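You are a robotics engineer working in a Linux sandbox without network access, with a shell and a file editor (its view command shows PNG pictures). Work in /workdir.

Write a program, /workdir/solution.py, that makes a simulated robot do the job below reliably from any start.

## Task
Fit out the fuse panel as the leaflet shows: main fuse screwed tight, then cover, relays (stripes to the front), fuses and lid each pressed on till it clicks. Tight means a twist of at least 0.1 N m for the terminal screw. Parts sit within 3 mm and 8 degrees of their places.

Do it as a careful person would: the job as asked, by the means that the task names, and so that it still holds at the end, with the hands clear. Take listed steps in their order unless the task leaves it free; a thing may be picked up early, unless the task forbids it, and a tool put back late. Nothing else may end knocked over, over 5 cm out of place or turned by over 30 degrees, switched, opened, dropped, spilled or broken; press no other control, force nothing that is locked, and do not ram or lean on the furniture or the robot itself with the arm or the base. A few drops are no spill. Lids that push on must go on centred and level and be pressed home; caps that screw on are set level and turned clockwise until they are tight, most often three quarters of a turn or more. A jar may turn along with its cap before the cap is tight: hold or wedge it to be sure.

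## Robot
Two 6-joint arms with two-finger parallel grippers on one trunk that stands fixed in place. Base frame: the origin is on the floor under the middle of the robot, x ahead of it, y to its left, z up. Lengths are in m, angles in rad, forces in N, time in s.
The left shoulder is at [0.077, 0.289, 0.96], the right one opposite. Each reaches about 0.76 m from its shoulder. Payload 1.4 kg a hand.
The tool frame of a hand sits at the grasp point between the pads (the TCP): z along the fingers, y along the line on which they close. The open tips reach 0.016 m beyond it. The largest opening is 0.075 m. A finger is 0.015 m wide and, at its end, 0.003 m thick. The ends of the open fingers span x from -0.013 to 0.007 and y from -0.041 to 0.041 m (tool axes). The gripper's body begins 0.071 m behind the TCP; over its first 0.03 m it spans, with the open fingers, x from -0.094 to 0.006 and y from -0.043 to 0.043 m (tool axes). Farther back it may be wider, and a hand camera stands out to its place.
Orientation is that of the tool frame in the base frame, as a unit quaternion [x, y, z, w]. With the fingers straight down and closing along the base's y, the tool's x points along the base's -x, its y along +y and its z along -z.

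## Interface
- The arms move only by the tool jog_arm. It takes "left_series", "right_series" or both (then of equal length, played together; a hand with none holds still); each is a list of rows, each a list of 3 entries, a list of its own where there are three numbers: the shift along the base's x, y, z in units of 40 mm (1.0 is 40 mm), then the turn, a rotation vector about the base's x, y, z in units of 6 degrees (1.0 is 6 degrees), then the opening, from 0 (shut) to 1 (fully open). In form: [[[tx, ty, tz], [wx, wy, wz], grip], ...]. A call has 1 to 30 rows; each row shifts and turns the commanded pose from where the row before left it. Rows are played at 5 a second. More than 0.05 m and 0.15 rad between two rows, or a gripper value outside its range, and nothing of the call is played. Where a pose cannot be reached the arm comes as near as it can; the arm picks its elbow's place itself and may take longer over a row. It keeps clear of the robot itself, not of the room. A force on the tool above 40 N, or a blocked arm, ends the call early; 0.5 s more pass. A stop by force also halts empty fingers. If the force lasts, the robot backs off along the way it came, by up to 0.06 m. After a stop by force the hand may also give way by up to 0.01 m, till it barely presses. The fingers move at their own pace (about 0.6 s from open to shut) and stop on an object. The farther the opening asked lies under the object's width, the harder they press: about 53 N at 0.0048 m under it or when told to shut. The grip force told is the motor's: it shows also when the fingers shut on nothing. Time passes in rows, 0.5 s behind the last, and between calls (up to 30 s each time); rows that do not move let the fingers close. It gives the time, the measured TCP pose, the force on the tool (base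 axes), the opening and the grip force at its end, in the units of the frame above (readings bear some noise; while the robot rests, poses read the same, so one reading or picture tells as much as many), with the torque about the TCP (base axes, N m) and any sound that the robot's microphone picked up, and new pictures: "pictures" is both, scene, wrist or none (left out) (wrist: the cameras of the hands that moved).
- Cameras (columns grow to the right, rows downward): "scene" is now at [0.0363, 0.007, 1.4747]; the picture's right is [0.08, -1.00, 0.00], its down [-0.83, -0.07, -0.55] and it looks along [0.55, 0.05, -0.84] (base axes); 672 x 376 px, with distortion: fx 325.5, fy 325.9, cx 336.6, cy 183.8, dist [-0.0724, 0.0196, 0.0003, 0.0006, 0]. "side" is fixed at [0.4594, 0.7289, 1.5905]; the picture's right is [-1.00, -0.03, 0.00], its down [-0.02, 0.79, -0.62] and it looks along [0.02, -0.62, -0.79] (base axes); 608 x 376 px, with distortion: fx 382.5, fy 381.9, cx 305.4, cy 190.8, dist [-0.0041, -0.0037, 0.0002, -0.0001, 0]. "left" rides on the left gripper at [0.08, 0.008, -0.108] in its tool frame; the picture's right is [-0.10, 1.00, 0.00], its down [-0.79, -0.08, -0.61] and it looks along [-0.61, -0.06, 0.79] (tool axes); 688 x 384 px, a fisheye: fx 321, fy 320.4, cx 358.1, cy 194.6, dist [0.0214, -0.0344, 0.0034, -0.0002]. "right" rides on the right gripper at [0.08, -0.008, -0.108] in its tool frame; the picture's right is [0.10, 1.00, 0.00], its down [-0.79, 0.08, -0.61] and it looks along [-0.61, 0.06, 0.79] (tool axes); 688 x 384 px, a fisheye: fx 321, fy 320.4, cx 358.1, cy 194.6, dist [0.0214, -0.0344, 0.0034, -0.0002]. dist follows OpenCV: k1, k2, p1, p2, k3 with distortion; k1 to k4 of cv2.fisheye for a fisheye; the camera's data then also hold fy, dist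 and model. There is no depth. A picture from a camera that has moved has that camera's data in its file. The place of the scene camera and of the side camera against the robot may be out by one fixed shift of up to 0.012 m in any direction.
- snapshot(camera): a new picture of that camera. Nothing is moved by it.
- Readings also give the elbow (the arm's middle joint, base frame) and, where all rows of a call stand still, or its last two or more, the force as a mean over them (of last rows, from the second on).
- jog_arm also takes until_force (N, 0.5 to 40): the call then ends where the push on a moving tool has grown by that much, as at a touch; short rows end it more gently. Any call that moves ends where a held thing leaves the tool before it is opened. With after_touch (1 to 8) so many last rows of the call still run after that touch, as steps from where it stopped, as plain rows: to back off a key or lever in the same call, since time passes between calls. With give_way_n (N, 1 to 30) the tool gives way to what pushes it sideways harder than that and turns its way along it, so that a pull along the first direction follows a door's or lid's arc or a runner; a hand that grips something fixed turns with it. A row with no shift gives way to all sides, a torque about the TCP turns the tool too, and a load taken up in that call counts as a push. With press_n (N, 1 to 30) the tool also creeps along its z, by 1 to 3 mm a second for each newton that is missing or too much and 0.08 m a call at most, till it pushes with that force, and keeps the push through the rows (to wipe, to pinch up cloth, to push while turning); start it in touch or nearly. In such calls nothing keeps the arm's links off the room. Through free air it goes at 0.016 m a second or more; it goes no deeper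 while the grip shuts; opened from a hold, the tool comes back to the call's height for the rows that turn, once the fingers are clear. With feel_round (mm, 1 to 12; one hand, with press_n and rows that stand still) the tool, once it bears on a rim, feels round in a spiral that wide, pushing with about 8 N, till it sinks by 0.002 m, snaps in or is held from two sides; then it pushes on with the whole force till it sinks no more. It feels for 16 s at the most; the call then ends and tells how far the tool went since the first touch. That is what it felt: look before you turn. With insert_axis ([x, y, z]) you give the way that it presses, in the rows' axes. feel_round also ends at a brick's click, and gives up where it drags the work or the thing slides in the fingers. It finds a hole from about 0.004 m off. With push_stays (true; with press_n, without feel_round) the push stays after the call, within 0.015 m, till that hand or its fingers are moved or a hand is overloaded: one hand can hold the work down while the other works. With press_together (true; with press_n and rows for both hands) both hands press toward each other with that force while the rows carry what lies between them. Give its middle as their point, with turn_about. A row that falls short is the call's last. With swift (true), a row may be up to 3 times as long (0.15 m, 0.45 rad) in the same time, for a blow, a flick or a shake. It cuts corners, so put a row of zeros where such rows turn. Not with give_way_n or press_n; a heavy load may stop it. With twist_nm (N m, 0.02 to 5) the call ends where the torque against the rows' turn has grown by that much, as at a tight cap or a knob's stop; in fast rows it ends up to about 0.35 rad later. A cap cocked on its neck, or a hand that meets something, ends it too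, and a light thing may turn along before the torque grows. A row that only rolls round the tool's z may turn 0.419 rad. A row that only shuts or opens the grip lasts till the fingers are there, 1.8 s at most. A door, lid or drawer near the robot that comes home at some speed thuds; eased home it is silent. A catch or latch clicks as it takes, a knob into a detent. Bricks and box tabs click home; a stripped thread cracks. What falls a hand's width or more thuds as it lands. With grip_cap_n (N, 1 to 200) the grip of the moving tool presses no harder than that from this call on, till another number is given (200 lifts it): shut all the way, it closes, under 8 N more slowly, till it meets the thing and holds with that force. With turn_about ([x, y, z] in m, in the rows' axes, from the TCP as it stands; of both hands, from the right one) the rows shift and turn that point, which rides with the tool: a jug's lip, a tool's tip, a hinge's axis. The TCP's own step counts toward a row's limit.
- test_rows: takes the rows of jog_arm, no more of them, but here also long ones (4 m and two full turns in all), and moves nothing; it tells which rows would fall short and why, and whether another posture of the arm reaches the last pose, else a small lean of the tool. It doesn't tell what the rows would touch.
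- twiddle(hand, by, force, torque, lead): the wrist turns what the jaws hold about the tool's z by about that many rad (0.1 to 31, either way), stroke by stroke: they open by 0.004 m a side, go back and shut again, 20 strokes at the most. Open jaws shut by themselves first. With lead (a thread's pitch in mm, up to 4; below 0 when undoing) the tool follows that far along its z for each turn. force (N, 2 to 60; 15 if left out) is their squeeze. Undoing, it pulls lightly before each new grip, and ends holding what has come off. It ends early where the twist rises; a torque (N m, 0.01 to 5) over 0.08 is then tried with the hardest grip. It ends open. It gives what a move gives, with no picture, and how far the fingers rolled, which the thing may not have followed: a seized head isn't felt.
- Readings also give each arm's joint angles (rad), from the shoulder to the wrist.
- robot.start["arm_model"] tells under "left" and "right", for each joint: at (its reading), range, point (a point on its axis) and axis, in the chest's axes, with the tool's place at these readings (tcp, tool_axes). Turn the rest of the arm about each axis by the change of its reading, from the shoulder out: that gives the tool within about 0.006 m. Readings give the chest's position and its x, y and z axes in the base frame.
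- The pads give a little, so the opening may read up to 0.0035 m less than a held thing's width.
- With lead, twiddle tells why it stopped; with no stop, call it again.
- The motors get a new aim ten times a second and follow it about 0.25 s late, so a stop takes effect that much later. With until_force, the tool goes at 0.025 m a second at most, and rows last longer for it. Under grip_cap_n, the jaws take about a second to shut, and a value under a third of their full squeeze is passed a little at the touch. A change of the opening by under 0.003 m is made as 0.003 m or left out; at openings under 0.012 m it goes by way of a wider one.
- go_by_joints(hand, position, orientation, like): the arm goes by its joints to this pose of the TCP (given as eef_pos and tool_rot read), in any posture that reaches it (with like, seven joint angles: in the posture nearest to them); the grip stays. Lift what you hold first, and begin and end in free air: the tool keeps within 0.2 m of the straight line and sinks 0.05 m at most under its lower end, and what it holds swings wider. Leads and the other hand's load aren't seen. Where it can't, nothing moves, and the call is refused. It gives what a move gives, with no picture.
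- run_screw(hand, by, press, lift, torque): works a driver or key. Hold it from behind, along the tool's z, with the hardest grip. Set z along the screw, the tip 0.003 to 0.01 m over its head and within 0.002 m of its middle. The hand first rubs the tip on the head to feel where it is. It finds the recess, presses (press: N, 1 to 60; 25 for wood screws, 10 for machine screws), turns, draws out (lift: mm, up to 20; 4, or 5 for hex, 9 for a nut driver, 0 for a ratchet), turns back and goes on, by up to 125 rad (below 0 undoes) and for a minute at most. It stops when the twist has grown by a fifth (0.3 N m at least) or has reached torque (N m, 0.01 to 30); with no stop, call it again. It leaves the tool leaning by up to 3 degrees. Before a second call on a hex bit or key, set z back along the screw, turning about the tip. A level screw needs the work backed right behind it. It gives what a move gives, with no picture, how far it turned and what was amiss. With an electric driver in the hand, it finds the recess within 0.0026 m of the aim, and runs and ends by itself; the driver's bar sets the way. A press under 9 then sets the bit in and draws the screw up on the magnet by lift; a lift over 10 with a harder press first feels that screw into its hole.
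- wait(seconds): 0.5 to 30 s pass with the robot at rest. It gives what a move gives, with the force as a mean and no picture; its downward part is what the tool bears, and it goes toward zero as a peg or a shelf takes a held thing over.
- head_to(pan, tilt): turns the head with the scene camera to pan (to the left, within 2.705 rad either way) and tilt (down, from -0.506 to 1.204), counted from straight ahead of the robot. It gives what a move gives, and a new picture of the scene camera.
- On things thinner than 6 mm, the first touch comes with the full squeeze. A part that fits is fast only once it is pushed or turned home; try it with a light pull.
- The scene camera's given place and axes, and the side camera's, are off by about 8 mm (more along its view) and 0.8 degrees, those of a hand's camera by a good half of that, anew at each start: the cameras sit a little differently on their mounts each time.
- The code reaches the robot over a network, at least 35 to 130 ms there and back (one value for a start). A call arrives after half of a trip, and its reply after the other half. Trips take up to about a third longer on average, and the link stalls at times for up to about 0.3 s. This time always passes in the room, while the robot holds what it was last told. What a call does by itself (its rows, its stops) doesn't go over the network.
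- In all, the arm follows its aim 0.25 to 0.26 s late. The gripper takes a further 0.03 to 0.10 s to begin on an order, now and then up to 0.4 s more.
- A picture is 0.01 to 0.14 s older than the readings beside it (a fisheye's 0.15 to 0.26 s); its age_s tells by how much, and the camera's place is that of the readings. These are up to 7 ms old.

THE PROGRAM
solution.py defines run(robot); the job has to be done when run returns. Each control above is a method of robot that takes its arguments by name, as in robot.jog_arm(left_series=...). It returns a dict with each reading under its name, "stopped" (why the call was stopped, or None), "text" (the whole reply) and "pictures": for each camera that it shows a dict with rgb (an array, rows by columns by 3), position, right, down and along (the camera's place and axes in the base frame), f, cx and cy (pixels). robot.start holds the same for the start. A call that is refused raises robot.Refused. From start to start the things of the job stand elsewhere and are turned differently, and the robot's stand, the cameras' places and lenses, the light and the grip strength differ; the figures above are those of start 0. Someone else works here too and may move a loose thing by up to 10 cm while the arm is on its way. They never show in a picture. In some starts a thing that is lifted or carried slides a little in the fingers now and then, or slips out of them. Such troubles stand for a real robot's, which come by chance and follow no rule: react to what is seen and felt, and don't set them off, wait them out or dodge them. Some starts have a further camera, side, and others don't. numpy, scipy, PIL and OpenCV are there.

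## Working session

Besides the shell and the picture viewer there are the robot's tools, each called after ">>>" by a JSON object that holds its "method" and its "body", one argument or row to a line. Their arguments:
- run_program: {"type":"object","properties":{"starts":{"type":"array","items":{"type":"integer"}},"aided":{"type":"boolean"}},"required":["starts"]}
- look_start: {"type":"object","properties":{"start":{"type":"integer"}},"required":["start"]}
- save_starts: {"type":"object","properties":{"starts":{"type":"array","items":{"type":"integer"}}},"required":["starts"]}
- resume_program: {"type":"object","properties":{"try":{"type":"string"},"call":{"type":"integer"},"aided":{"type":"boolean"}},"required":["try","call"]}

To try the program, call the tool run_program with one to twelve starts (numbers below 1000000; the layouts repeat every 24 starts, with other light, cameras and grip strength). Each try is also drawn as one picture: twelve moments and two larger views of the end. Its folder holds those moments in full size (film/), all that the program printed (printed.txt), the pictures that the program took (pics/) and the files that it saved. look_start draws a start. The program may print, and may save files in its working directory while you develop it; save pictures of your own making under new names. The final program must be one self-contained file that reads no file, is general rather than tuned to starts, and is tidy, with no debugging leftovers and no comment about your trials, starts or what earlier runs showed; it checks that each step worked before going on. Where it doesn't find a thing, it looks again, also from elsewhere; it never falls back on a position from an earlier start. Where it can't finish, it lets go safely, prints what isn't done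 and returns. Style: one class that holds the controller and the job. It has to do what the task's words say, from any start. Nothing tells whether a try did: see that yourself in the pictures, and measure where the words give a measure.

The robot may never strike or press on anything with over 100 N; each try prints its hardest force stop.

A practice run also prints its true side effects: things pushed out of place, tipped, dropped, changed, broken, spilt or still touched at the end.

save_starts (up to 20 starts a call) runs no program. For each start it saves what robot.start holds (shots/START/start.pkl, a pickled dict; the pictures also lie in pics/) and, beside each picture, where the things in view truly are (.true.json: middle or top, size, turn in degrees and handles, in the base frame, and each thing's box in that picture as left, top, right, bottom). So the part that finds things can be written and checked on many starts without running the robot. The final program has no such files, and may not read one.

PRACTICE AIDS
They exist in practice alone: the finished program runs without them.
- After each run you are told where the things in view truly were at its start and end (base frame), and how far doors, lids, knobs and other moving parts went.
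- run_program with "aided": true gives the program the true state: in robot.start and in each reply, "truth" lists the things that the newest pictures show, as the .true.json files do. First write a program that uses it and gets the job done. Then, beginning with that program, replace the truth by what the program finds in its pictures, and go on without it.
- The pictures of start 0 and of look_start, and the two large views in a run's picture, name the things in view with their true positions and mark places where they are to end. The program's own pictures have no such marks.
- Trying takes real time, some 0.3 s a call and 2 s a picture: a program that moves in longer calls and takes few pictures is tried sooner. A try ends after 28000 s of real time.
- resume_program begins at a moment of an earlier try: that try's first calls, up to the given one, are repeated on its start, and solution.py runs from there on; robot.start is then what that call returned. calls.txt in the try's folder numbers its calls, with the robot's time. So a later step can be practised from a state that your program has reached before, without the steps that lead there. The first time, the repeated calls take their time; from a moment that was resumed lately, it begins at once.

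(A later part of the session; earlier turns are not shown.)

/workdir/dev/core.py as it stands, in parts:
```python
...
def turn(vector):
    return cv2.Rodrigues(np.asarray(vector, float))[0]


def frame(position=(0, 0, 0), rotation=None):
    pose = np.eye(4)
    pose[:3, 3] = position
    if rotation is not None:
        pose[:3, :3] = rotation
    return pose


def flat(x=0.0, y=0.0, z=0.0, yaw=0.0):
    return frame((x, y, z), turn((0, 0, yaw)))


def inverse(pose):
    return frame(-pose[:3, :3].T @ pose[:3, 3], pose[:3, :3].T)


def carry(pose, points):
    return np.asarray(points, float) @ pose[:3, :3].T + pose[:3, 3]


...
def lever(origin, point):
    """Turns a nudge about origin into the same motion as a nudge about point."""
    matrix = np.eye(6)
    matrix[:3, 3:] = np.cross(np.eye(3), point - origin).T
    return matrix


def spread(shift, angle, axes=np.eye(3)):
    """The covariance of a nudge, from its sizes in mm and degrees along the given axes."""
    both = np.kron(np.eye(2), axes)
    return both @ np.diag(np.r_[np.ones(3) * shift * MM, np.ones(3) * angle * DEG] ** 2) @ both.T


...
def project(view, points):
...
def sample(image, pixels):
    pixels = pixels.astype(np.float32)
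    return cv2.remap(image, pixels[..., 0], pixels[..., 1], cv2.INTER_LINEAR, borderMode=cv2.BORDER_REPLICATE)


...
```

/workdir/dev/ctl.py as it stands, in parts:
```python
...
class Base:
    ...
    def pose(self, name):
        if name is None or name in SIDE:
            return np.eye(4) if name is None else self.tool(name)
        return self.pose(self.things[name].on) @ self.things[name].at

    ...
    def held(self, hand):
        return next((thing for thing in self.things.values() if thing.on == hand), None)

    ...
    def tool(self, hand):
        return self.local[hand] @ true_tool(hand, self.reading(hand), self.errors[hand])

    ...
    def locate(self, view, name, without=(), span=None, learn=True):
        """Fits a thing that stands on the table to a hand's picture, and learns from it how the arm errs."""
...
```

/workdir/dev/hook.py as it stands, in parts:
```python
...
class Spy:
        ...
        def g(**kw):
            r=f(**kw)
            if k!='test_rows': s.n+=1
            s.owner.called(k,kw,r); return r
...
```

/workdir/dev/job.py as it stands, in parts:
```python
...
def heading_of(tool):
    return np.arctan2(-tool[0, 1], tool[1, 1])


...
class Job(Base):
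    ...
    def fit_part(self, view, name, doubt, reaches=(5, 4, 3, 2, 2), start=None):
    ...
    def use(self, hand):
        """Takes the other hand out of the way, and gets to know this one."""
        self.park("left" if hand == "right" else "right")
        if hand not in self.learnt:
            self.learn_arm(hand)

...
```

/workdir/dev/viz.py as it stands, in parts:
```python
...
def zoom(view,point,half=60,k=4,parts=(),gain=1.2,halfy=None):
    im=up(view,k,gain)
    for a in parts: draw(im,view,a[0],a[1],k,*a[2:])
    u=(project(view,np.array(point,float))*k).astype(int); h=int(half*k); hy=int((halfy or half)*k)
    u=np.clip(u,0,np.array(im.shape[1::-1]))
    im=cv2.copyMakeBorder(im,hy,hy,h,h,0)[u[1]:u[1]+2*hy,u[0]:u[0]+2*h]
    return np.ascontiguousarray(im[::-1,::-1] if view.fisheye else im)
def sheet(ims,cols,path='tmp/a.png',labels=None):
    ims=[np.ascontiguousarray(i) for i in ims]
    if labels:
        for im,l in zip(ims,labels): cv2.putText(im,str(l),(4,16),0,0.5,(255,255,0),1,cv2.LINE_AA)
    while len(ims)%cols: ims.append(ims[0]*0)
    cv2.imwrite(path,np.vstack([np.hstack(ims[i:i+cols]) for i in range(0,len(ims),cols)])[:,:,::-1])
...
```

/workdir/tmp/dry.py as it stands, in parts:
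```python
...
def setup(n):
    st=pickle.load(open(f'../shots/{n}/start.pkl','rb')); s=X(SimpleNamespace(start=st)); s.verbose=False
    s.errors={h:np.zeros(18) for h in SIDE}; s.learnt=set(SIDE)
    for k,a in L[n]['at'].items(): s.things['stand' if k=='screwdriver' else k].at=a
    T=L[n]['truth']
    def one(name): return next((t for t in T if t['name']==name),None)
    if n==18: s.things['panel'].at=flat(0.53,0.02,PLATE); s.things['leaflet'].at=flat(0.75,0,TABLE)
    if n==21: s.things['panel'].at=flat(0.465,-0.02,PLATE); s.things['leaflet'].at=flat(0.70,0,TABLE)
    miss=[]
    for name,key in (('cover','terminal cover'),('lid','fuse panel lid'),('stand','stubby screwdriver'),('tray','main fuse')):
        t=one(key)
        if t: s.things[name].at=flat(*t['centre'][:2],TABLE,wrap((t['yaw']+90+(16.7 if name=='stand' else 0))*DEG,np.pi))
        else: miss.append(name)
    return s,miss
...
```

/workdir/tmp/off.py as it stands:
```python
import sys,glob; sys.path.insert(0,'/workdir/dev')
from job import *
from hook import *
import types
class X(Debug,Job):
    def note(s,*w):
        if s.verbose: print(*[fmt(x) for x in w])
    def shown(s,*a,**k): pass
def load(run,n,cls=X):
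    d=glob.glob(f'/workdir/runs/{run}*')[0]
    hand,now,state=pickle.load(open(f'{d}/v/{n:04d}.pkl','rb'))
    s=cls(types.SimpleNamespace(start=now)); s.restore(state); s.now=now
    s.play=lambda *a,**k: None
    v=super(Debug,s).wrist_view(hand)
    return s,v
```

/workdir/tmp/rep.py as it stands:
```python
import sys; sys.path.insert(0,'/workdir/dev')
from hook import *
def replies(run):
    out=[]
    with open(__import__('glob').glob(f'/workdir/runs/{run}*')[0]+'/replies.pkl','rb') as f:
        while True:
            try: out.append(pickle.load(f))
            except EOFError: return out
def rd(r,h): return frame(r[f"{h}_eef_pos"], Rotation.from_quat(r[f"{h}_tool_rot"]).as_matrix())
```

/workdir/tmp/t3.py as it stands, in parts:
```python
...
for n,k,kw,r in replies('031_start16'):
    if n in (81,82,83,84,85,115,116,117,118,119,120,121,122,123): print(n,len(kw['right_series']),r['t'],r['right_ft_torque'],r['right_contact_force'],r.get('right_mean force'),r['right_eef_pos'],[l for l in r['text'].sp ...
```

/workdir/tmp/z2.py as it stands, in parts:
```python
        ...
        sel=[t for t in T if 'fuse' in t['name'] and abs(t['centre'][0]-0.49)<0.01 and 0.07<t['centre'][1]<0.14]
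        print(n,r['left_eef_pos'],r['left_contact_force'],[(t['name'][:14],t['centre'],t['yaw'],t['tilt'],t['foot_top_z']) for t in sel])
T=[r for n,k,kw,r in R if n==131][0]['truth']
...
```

```bash
cd /workdir/tmp; cat > z3.py <<'E'
from off import *
rng=np.random.default_rng(0)
for run,n0,n in (('026',18,18),('032',31,31),('032',47,47),('032',61,61),('032',75,75),('032',88,88),('032',88,89),('032',117,117),('032',117,118),('032',130,130),('032',130,131)):
    s0,v=load(run,n0); hand=v.hand; at=s0.held(hand).at
    s,v=load(run,n); s.verbose=False; th=s.held(hand); th.at=at
    s.locate(v,'panel'); tool=s.tool(hand); P0=s.pose(th.name)
    over = lever(carry(tool, (0, 0, 0.008)), P0[:3, 3]); H=turn((0, 0, heading_of(tool)))
    nar=over @ spread(np.array([0.3, 0.5, 1]), np.array([0.3, 0.3, 0.3]), H) @ over.T
    wid=over @ spread(np.array([2.5, 0.6, 3]), np.array([0.5, 6, 0.5]), H) @ over.T
    def d(P): g=gap(P0,P); return np.r_[H.T@g[:3]/MM,(H.T@g[3:])[1]/DEG]
    out=[]
    for pert in ((0,0,0),(0,3,0),(3,0,0),(0,0,6),(0,-3,-6),(0,1.5,0)):
        G=flat(*carry(tool,(0,0,0.008)))@frame(rotation=H)
        Q=G@frame((pert[0]*MM,0,pert[1]*MM),turn((0,pert[2]*DEG,0)))@inverse(G)@P0
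        th.at=inverse(tool)@Q
        a=s.fit_part(v,th.name,nar); b=s.fit_part(v,th.name,wid,(12, 9, 6, 4, 3, 2, 2))
        print(run,n,th.name,pert,'narrow %.2f %d'%(a.match,a.count),d(a.pose),'wide %.2f %d'%(b.match,b.count),d(b.pose))
E
python z3.py
```

```text
026 18 main fuse (0, 0, 0) narrow 0.60 64 [ 0.14 -0.22  1.99  0.09] wide 0.69 72 [ 0.02 -0.26  2.28  0.68]
026 18 main fuse (0, 3, 0) narrow 0.66 69 [-0.03 -0.27  2.63  0.01] wide 0.64 68 [-0.72 -0.33  2.81  0.80]
026 18 main fuse (3, 0, 0) narrow 0.61 65 [3.00 0.07 0.36 0.07] wide 0.72 76 [ 0.79 -0.20  1.79  0.56]
026 18 main fuse (0, 0, 6) narrow 0.56 55 [-1.18 -0.26 -0.26  6.03] wide 0.62 65 [-0.23 -0.34  2.02  2.27]
026 18 main fuse (0, -3, -6) narrow 0.38 46 [ 1.19 -0.07 -2.24 -6.07] wide 0.39 45 [ 0.75 -0.21 -2.63 -7.52]
026 18 main fuse (0, 1.5, 0) narrow 0.64 67 [ 0.06 -0.24  2.32  0.12] wide 0.64 69 [-0.18 -0.26  2.42  0.71]
032 31 cover (0, 0, 0) narrow 0.66 59 [ 0.15  0.17  0.49 -0.12] wide 0.77 70 [ 2.35  0.19 -0.90 -0.87]
032 31 cover (0, 3, 0) narrow 0.48 43 [-0.06 -0.34  2.15  0.05] wide 0.69 61 [ 1.29 -0.14  2.00 -2.39]
032 31 cover (3, 0, 0) narrow 0.77 69 [ 2.87  0.23 -0.74  0.01] wide 0.77 70 [ 2.56  0.20 -1.04 -0.93]
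032 31 cover (0, 0, 6) narrow 0.42 38 [-2.52  0.37  0.39  6.01] wide 0.78 71 [ 2.23  0.19 -0.82 -0.82]
032 31 cover (0, -3, -6) narrow 0.41 37 [ 2.55 -0.15 -3.00 -5.97] wide 0.78 71 [ 2.50  0.20 -1.01 -0.92]
032 31 cover (0, 1.5, 0) narrow 0.66 59 [ 0.06  0.15  0.58 -0.10] wide 0.78 71 [ 2.11  0.20 -0.74 -0.80]
032 47 relay 01 (0, 0, 0) narrow 0.66 56 [0.13 0.25 1.66 0.08] wide 0.64 53 [0.89 0.25 1.22 0.51]
032 47 relay 01 (0, 3, 0) narrow 0.64 54 [-0.00  0.25  1.86  0.04] wide 0.65 54 [0.71 0.26 1.31 0.55]
032 47 relay 01 (3, 0, 0) narrow 0.63 52 [2.98 0.17 0.28 0.00] wide 0.63 52 [1.28 0.25 1.03 0.42]
032 47 relay 01 (0, 0, 6) narrow 0.44 37 [-2.34  0.42  0.37  5.99] wide 0.64 53 [0.83 0.26 1.24 0.58]
032 47 relay 01 (0, -3, -6) narrow 0.20 17 [ 2.38  0.09 -2.37 -6.01] wide 0.64 53 [1.11 0.25 1.12 0.39]
032 47 relay 01 (0, 1.5, 0) narrow 0.65 55 [0.07 0.25 1.75 0.06] wide 0.64 53 [0.81 0.26 1.26 0.53]
032 61 relay 00 (0, 0, 0) narrow 0.56 47 [-0.01  0.05  0.69  0.06] wide 0.71 60 [-0.27  0.10  0.24  1.71]
032 61 relay 00 (0, 3, 0) narrow 0.60 50 [-0.20  0.02  0.97  0.01] wide 0.71 60 [-0.68  0.04  0.51  1.84]
032 61 relay 00 (3, 0, 0) narrow 0.50 41 [ 2.88 -0.27 -1.58  0.08] wide 0.72 61 [ 0.53  0.36 -0.32  1.43]
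032 61 relay 00 (0, 0, 6) narrow 0.42 36 [-2.38  0.08  0.55  6.00] wide 0.65 55 [-0.44  0.09  0.31  2.03]
032 61 relay 00 (0, -3, -6) narrow 0.29 25 [ 2.50 -0.11 -1.09 -6.03] wide 0.71 60 [ 0.29  0.26 -0.12  1.42]
032 61 relay 00 (0, 1.5, 0) narrow 0.58 49 [-0.11  0.04  0.84  0.03] wide 0.71 60 [-0.44  0.08  0.36  1.76]
032 75 relay 10 (0, 0, 0) narrow 0.70 60 [-0.04  0.15  0.44  0.08] wide 0.72 63 [-0.99  0.10  1.77 -0.52]
032 75 relay 10 (0, 3, 0) narrow 0.71 61 [-0.24  0.15  0.75  0.04] wide 0.72 63 [-1.46  0.01  2.86 -1.64]
032 75 relay 10 (3, 0, 0) narrow 0.56 47 [ 2.84 -0.10 -2.05  0.00] wide 0.77 66 [-0.12  0.17 -0.02  1.19]
032 75 relay 10 (0, 0, 6) narrow 0.62 53 [-2.24  0.10  0.97  5.93] wide 0.79 68 [-0.49  0.18  0.34  1.15]
032 75 relay 10 (0, -3, -6) narrow 0.43 38 [ 2.44  0.06 -1.27 -6.02] wide 0.73 63 [-0.47  0.17  0.75  0.38]
032 75 relay 10 (0, 1.5, 0) narrow 0.72 62 [-0.15  0.15  0.61  0.05] wide 0.73 64 [-1.31  0.03  2.64 -1.50]
032 88 relay 11 (0, 0, 0) narrow 0.67 58 [ 0.06 -0.06 -0.47  0.04] wide 0.76 64 [-0.67 -0.04 -0.47  3.72]
032 88 relay 11 (0, 3, 0) narrow 0.56 48 [-0.19 -0.06 -0.02  0.00] wide 0.76 64 [-0.78 -0.05 -0.37  3.73]
032 88 relay 11 (3, 0, 0) narrow 0.48 40 [ 2.72  0.06 -2.67 -0.01] wide 0.75 63 [-0.46 -0.02 -0.66  3.72]
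032 88 relay 11 (0, 0, 6) narrow 0.56 47 [-2.10 -0.07  0.35  5.90] wide 0.76 64 [-0.71 -0.04 -0.45  3.79]
032 88 relay 11 (0, -3, -6) narrow 0.58 50 [ 2.31  0.04 -1.62 -6.00] wide 0.76 64 [-0.51 -0.03 -0.59  3.61]
032 88 relay 11 (0, 1.5, 0) narrow 0.64 55 [-0.06 -0.06 -0.27  0.03] wide 0.76 64 [-0.74 -0.05 -0.40  3.73]
032 89 relay 11 (0, 0, 0) narrow 0.66 57 [ 0.03 -0.06 -0.46  0.07] wide 0.76 64 [-0.82 -0.02 -0.40  3.99]
032 89 relay 11 (0, 3, 0) narrow 0.51 44 [-0.07 -0.09  1.51  0.03] wide 0.53 47 [-1.59 -0.12  2.45 -2.16]
032 89 relay 11 (3, 0, 0) narrow 0.45 38 [ 2.90  0.29 -0.68 -0.08] wide 0.75 63 [-0.46  0.02 -0.66  3.83]
032 89 relay 11 (0, 0, 6) narrow 0.51 43 [-2.13 -0.12 -0.13  5.87] wide 0.76 64 [-0.86 -0.02 -0.39  4.06]
032 89 relay 11 (0, -3, -6) narrow 0.58 50 [ 2.30  0.05 -1.43 -6.02] wide 0.77 65 [-0.58  0.01 -0.56  3.79]
032 89 relay 11 (0, 1.5, 0) narrow 0.38 33 [-0.05 -0.06  0.56 -0.02] wide 0.75 63 [-0.94 -0.03 -0.31  4.03]
032 117 fuse 01 (0, 0, 0) narrow 0.54 26 [ 0.02 -0.18  0.19 -0.01] wide 0.64 28 [ 0.54 -0.20 -0.07  2.38]
032 117 fuse 01 (0, 3, 0) narrow 0.51 23 [-0.07 -0.10  2.13 -0.02] wide 0.56 25 [-0.31 -0.20  1.01  2.06]
032 117 fuse 01 (3, 0, 0) narrow 0.64 27 [ 2.95 -0.23 -0.76 -0.02] wide 0.64 28 [ 1.43 -0.21 -0.92  2.31]
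032 117 fuse 01 (0, 0, 6) narrow 0.55 26 [-1.98 -0.20  0.19  6.00] wide 0.64 29 [ 0.47 -0.22 -0.08  2.65]
032 117 fuse 01 (0, -3, -6) narrow 0.38 18 [ 2.13 -0.22 -1.03 -5.98] wide 0.57 25 [ 2.76 -0.25 -1.66 -2.28]
032 117 fuse 01 (0, 1.5, 0) narrow 0.51 23 [ 0.02 -0.13  1.79  0.02] wide 0.61 27 [ 0.20 -0.21  0.34  2.30]
032 118 fuse 01 (0, 0, 0) narrow 0.52 25 [ 0.02 -0.27  0.17 -0.01] wide 0.64 29 [ 0.46 -0.33 -0.03  2.60]
032 118 fuse 01 (0, 3, 0) narrow 0.44 20 [-0.06 -0.13  2.17 -0.01] wide 0.61 27 [-0.02 -0.29  0.59  2.43]
032 118 fuse 01 (3, 0, 0) narrow 0.50 21 [ 2.94 -0.33 -0.76 -0.02] wide 0.64 28 [ 1.11 -0.32 -0.67  2.57]
032 118 fuse 01 (0, 0, 6) narrow 0.47 22 [-1.96 -0.23  0.27  6.01] wide 0.64 29 [ 0.43 -0.33 -0.08  2.78]
032 118 fuse 01 (0, -3, -6) narrow 0.50 24 [ 2.12 -0.33 -1.10 -5.99] wide 0.68 30 [ 2.55 -0.34 -1.54 -2.04]
032 118 fuse 01 (0, 1.5, 0) narrow 0.42 19 [ 0.03 -0.15  1.83  0.02] wide 0.64 29 [ 0.23 -0.31  0.25  2.54]
032 130 fuse 03 (0, 0, 0) narrow 0.53 24 [ 0.07 -0.08  0.96  0.03] wide 0.64 29 [ 0.59 -0.22 -0.65  2.27]
032 130 fuse 03 (0, 3, 0) narrow 0.49 22 [-0.11 -0.05  1.59 -0.03] wide 0.67 30 [ 0.01 -0.18  0.08  2.07]
032 130 fuse 03 (3, 0, 0) narrow 0.64 27 [ 2.89 -0.28 -1.41 -0.04] wide 0.64 29 [ 1.06 -0.23 -1.10  2.20]
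032 130 fuse 03 (0, 0, 6) narrow 0.43 20 [-2.06 -0.16 -0.17  6.00] wide 0.64 29 [ 0.49 -0.22 -0.62  2.44]
032 130 fuse 03 (0, -3, -6) narrow 0.43 20 [ 2.17 -0.24 -1.49 -5.99] wide 0.64 29 [ 0.96 -0.23 -0.98  2.07]
032 130 fuse 03 (0, 1.5, 0) narrow 0.49 22 [-0.01 -0.06  1.35  0.00] wide 0.67 30 [ 0.34 -0.20 -0.37  2.24]
032 131 fuse 03 (0, 0, 0) narrow 0.67 32 [-0.02  0.15 -0.22 -0.03] wide 0.76 34 [-0.34  0.12  0.09  2.83]
032 131 fuse 03 (0, 3, 0) narrow 0.71 32 [-0.12  0.19  1.73 -0.03] wide 0.76 35 [-1.32  0.23  1.58  1.97]
032 131 fuse 03 (3, 0, 0) narrow 0.62 26 [ 2.90 -0.32 -1.22 -0.03] wide 0.76 34 [ 0.32  0.06 -0.48  2.70]
032 131 fuse 03 (0, 0, 6) narrow 0.66 31 [-2.05  0.26 -0.11  6.00] wide 0.76 34 [-0.38  0.12  0.07  3.04]
032 131 fuse 03 (0, -3, -6) narrow 0.63 29 [ 2.17  0.10 -1.36 -5.99] wide 0.61 27 [ 1.77 -0.21 -1.39 -1.33]
032 131 fuse 03 (0, 1.5, 0) narrow 0.71 32 [-0.02  0.19  1.48  0.00] wide 0.78 35 [-0.49  0.13  0.33  2.70]
```

```bash
cd /workdir/tmp; cat > z4.py <<'E'
from off import *
from rep import *
ims=[]
for run,n in (('032',47),('032',61),('032',75),('032',88),('032',31),('026',18)):
    s,v=load(run,n); hand=v.hand; th=s.held(hand); P=s.pose(th.name)
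    ims.append(zoom(v,carry(P,[-0.004*0,0,0.012]),46,5,[(th.model,P)],1.5,halfy=62))
    R={k:r for k,_,_,r in replies(run)}
    print(th.name,[R[k][hand+'_eef_pos'] for k in (n-3,n-2)], gap(rd(R[n-3],hand),rd(R[n-2],hand))[3:]/DEG)
sheet(ims,3,'a.png')
E
python z4.py
```

```text
relay 01 [[0.3678, -0.2603, 0.7849], [0.3672, -0.2601, 0.7841]] [-0.01  0.11  0.00]
relay 00 [[0.3597, -0.2056, 0.79], [0.3596, -0.2046, 0.7896]] [ 0.02 -0.45  0.11]
relay 10 [[0.3101, -0.2115, 0.7908], [0.3099, -0.2115, 0.7905]] [0.00 0.00 0.00]
relay 11 [[0.3199, -0.2683, 0.7905], [0.3198, -0.2683, 0.7905]] [-0.01  0.01 -0.09]
cover [[0.571, -0.3705, 0.7655], [0.571, -0.3704, 0.7657]] [0.00 0.00 0.00]
main fuse [[0.5775, -0.188, 0.7717], [0.5775, -0.1879, 0.7705]] [ 0.14 -0.35  0.03]
```

View /workdir/tmp/a.png

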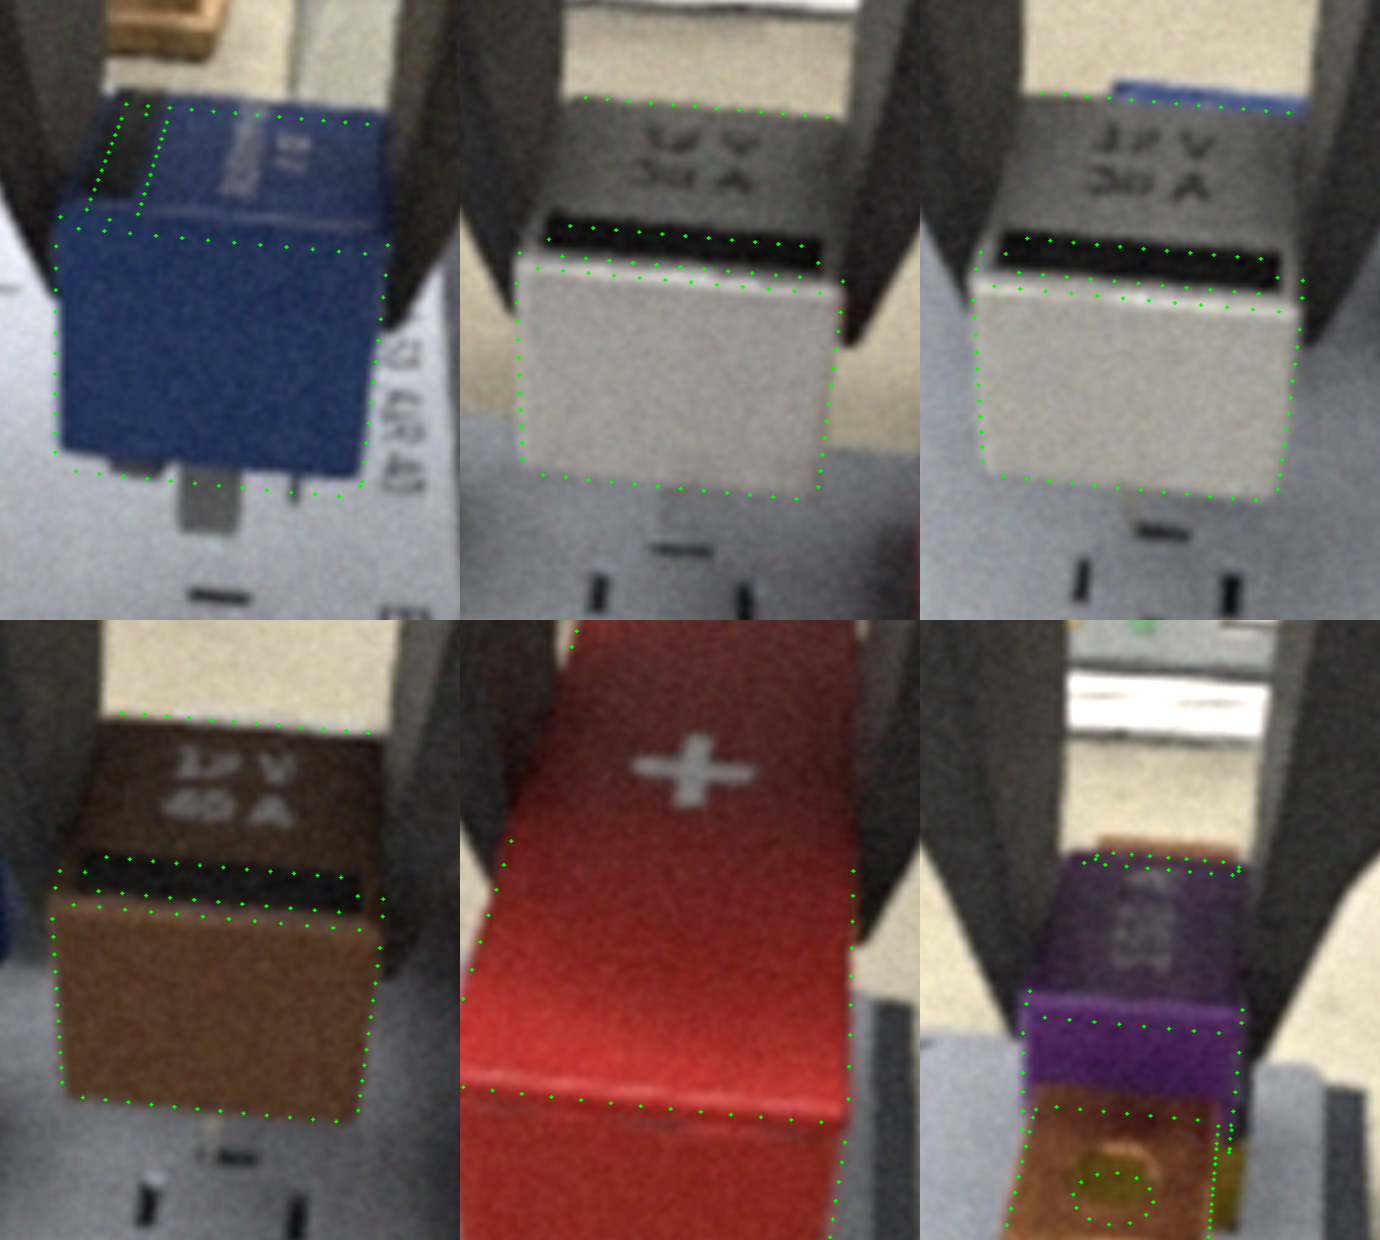

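```bash
cd /workdir/tmp; cat > z5.py <<'E'
from rep import *
R={k:r for k,_,_,r in replies('032')}
for name,ns in (('terminal cover',range(28,35)),('blue relay',range(44,51)),('white relay',range(58,65)),('white relay',range(72,79)),('brown relay',range(85,105))):
    for n in ns:
        T=[t for t in R[n].get('truth') or [] if t['name']==name]
        p=np.array(R[n]['right_eef_pos'])
        if T:
            t=min(T,key=lambda t:np.linalg.norm(np.array(t['centre'])-p)); print(n,name,t['centre'],t['yaw'],t['tilt'],t['foot_top_z'],R[n]['right_contact_force'],p*1e3)
E
python z5.py
```

```text
28 terminal cover [0.571, -0.374, 0.755] 52.0 0 [0.74, 0.769] [-0.5, 0.2, 0.8] [ 571.00 -370.50  765.50]
29 terminal cover [0.572, -0.373, 0.755] 52.0 0 [0.74, 0.77] [0.4, -1.0, 0.7] [ 571.00 -370.40  765.70]
30 terminal cover [0.572, -0.373, 0.775] 52.0 0 [0.76, 0.79] [3.3, -0.3, -0.2] [ 571.20 -370.60  787.00]
31 terminal cover [0.463, -0.101, 0.826] 90.0 0 [0.811, 0.841] [0.6, 0.5, -0.1] [ 463.50 -106.90  836.50]
32 terminal cover [0.463, -0.104, 0.807] 90.0 0 [0.792, 0.821] [0.8, -0.4, -0.5] [ 463.40 -109.50  817.80]
33 terminal cover [0.464, -0.103, 0.798] 90.0 0 [0.783, 0.813] [-0.2, 0.3, -0.2] [ 464.20 -108.80  809.20]
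34 terminal cover [0.465, -0.103, 0.787] 90.0 0 [0.772, 0.802] [-0.1, -0.6, 0.7] [ 464.60 -109.40  797.50]
44 blue relay [0.372, -0.259, 0.773] -172.0 0 [0.755, 0.792] [-0.6, 0.0, 0.8] [ 367.80 -260.30  784.90]
45 blue relay [0.372, -0.258, 0.773] -172.0 0 [0.755, 0.792] [-0.6, 0.4, 2.3] [ 367.20 -260.10  784.10]
46 blue relay [0.372, -0.258, 0.789] -172.0 0 [0.77, 0.807] [1.0, 0.1, -2.0] [ 368.50 -259.70  799.60]
47 blue relay [0.488, -0.014, 0.811] -91.0 0 [0.792, 0.829] [0.6, -0.7, 0.4] [491.80 -24.10 826.50]
48 blue relay [0.489, -0.013, 0.792] -91.0 0 [0.773, 0.81] [-0.4, -0.2, 0.5] [491.60 -22.10 807.30]
49 blue relay [0.489, -0.014, 0.786] -90.0 0 [0.767, 0.804] [0.2, -0.4, 4.9] [492.20 -23.50 800.90]
50 blue relay [0.489, -0.014, 0.784] -90.0 1 [0.766, 0.803] [-0.2, -1.3, 7.8] [491.30 -22.30 798.60]
58 white relay [0.363, -0.199, 0.773] -82.0 0 [0.755, 0.792] [0.6, 0.0, -0.2] [ 359.70 -205.60  790.00]
59 white relay [0.364, -0.2, 0.774] -83.0 0 [0.755, 0.792] [0.9, 0.2, 2.9] [ 359.60 -204.60  789.60]
60 white relay [0.365, -0.2, 0.789] -83.0 0 [0.771, 0.808] [0.7, -0.3, -2.0] [ 361.20 -204.50  805.60]
61 white relay [0.487, -0.06, 0.811] -90.0 1 [0.793, 0.83] [0.1, 0.1, 0.0] [485.90 -66.60 829.50]
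62 white relay [0.49, -0.061, 0.793] -90.0 1 [0.774, 0.812] [0.1, -0.2, 0.7] [487.20 -66.30 810.10]
63 white relay [0.489, -0.06, 0.785] -90.0 2 [0.766, 0.804] [-1.4, -1.3, 6.4] [485.50 -65.00 801.50]
64 white relay [0.489, -0.06, 0.784] -90.0 2 [0.765, 0.803] [-1.7, -0.3, 10.7] [485.80 -65.90 799.70]
72 white relay [0.312, -0.206, 0.773] -82.0 0 [0.755, 0.792] [0.2, -0.8, 0.5] [ 310.10 -211.50  790.80]
73 white relay [0.312, -0.207, 0.774] -82.0 0 [0.755, 0.792] [-0.1, 0.5, 0.2] [ 309.90 -211.50  790.50]
74 white relay [0.312, -0.207, 0.79] -82.0 0 [0.771, 0.808] [-0.3, 0.2, -1.6] [ 311.00 -212.00  807.30]
75 white relay [0.441, -0.011, 0.81] -90.0 1 [0.792, 0.829] [-2.5, -1.2, 0.1] [441.80 -19.00 829.50]
76 white relay [0.441, -0.014, 0.791] -90.0 1 [0.773, 0.81] [2.3, 1.2, -0.1] [442.30 -21.40 810.90]
77 white relay [0.441, -0.014, 0.785] -90.0 1 [0.766, 0.804] [-0.5, 0.0, 4.9] [442.20 -22.20 802.40]
78 white relay [0.441, -0.014, 0.784] -90.0 1 [0.765, 0.802] [-1.2, 1.1, 6.5] [442.10 -22.40 801.20]
85 brown relay [0.32, -0.266, 0.773] 8.0 0 [0.755, 0.792] [-0.6, -0.6, 0.4] [ 319.90 -268.30  790.50]
86 brown relay [0.32, -0.266, 0.774] 8.0 0 [0.755, 0.792] [0.2, 0.3, -1.0] [ 319.80 -268.30  790.50]
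87 brown relay [0.32, -0.266, 0.789] 8.0 0 [0.771, 0.808] [0.6, -0.7, -0.7] [ 319.70 -267.90  806.30]
88 brown relay [0.44, -0.059, 0.81] -90.0 0 [0.791, 0.829] [0.8, 1.3, 0.4] [440.60 -65.60 827.90]
89 brown relay [0.44, -0.06, 0.791] -90.0 3 [0.772, 0.81] [1.7, 0.1, 0.0] [439.00 -65.60 808.00]
90 brown relay [0.44, -0.06, 0.786] -90.0 4 [0.766, 0.805] [-0.6, -0.3, 5.0] [439.00 -66.70 801.50]
91 brown relay [0.44, -0.06, 0.784] -90.0 4 [0.765, 0.804] [-2.3, -1.3, 9.6] [438.90 -67.00 799.10]
92 brown relay [0.44, -0.06, 0.783] -90.0 4 [0.763, 0.802] [-3.4, -2.4, 20.2] [437.70 -66.90 796.50]
93 brown relay [0.44, -0.06, 0.782] -90.0 4 [0.762, 0.801] [-1.1, -1.5, 24.5] [436.80 -67.20 794.60]
94 brown relay [0.44, -0.06, 0.782] -90.0 4 [0.762, 0.801] [-0.9, -1.0, 28.1] [435.30 -68.50 792.90]
95 brown relay [0.44, -0.06, 0.782] -90.0 4 [0.762, 0.801] [1.3, 1.1, 6.0] [438.90 -66.20 797.50]
96 brown relay [0.44, -0.06, 0.782] -90.0 4 [0.762, 0.801] [-0.9, -0.5, 0.0] [438.50 -66.80 795.90]
97 brown relay [0.44, -0.06, 0.782] -90.0 4 [0.762, 0.801] [0.2, 0.9, 0.1] [439.90 -67.10 815.10]
98 brown relay [0.44, -0.06, 0.782] -90.0 4 [0.762, 0.801] [-1.7, -0.6, 0.2] [444.40 -64.30 824.50]
99 brown relay [0.44, -0.06, 0.782] -90.0 4 [0.762, 0.801] [-0.5, -0.2, 2.2] [443.80 -65.60 813.90]
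100 brown relay [0.44, -0.06, 0.781] -90.0 2 [0.762, 0.801] [-1.8, -0.9, 12.8] [444.00 -65.00 812.30]
101 brown relay [0.442, -0.059, 0.781] -90.0 3 [0.761, 0.8] [-1.0, -0.5, 22.2] [445.70 -64.90 810.00]
102 brown relay [0.442, -0.059, 0.781] -90.0 4 [0.761, 0.8] [-2.0, -1.0, 27.2] [443.70 -66.50 806.70]
103 brown relay [0.442, -0.059, 0.781] -90.0 4 [0.761, 0.8] [-2.6, -0.4, 27.0] [442.50 -67.40 803.20]
104 brown relay [0.441, -0.06, 0.778] -90.0 1 [0.759, 0.797] [-1.4, -1.5, 27.6] [441.20 -68.10 800.80]
```

```bash
cd /workdir/tmp; cat > z6.py <<'E'
from off import *
from rep import *
import matplotlib; matplotlib.use('Agg'); import matplotlib.pyplot as plt
E
python -c "import matplotlib" ; cat > z6.py <<'E'
from off import *
from rep import *
# intensity along the centre line of the held thing, as a function of the angle-projected coordinate
rows=[]
for run,n0,n in (('032',47,47),('032',61,61),('032',75,75),('032',88,88),('032',117,117),('032',130,130),('032',130,131),('032',31,31),('026',18,18)):
    s0,v=load(run,n0); hand=v.hand; at=s0.held(hand).at
    R={k:r for k,_,_,r in replies(run)}
    at=inverse(rd(R[n0-2],hand))@rd(R[n0-3],hand)@at
    s,v=load(run,n); th=s.held(hand); th.at=at; P=s.pose(th.name)
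    H=flat(*P[:3,3],heading_of(s.tool(hand)))
    w=th.name.split()[0]
    edges={'relay':[(13.75,26),(-7.4,26),(-11.8,26),(-13.75,26),(-13.75,1.3),(-8.4,-11)],'fuse':[(14.4,21.8),(-14.4,21.8),(-14.4,19.8),(-13.6,19.8),(-13.6,0),(-12.2,-12.5)],
      'cover':[(40.5,29.3),(-40.5,29.3),(-40.5,0)],'main':[(34,1),(13.9,10.5),(-13.9,10.5),(-13.9,1),(-22.2,1),(-28.8,1),(-34,1)]}[w]
    eye=carry(inverse(H),v.pose[:3,3])
    angs=[np.arctan2(z*MM-eye[2],x*MM-eye[0]) for x,z in edges]
    A=np.linspace(max(angs)+0.03,min(angs)-0.03,700)
    ys=np.linspace(-0.003,0.003,60)
    pts=np.stack([eye[0]+0.13*np.cos(A)[:,None]+0*ys,0*A[:,None]+ys,eye[2]+0.13*np.sin(A)[:,None]+0*ys],-1)
    im=sample(v.rgb,project(v,carry(H,pts))); im=np.clip(im*255/im.max(),0,255).astype(np.uint8)
    im=np.ascontiguousarray(np.hstack([im,np.repeat(im.mean(1,keepdims=True),80,1).astype(np.uint8),0*im[:,:10]]))
    for a in angs:
        k=int(round((a-A[0])/(A[-1]-A[0])*699)); im[k,60:100]=(0,255,0)
    print(th.name,'mm per px',0.13*(A[0]-A[-1])/700/MM)
    rows.append(im)
cv2.imwrite('a.png',np.hstack(rows)[:,:,::-1])
E
python z6.py
```

```text
relay 01 mm per px 0.06236899748023413
relay 00 mm per px 0.060936197900451815
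relay 10 mm per px 0.06036691150657784
relay 11 mm per px 0.06052728473363939
fuse 01 mm per px 0.06778502197757319
fuse 03 mm per px 0.06729772361332803
fuse 03 mm per px 0.06741097520828902
cover mm per px 0.10122778483333403
main fuse mm per px 0.05940748358678434Traceback (most recent call last):
  File "<string>", line 1, in <module>
    import matplotlib
ModuleNotFoundError: No module named 'matplotlib'
```

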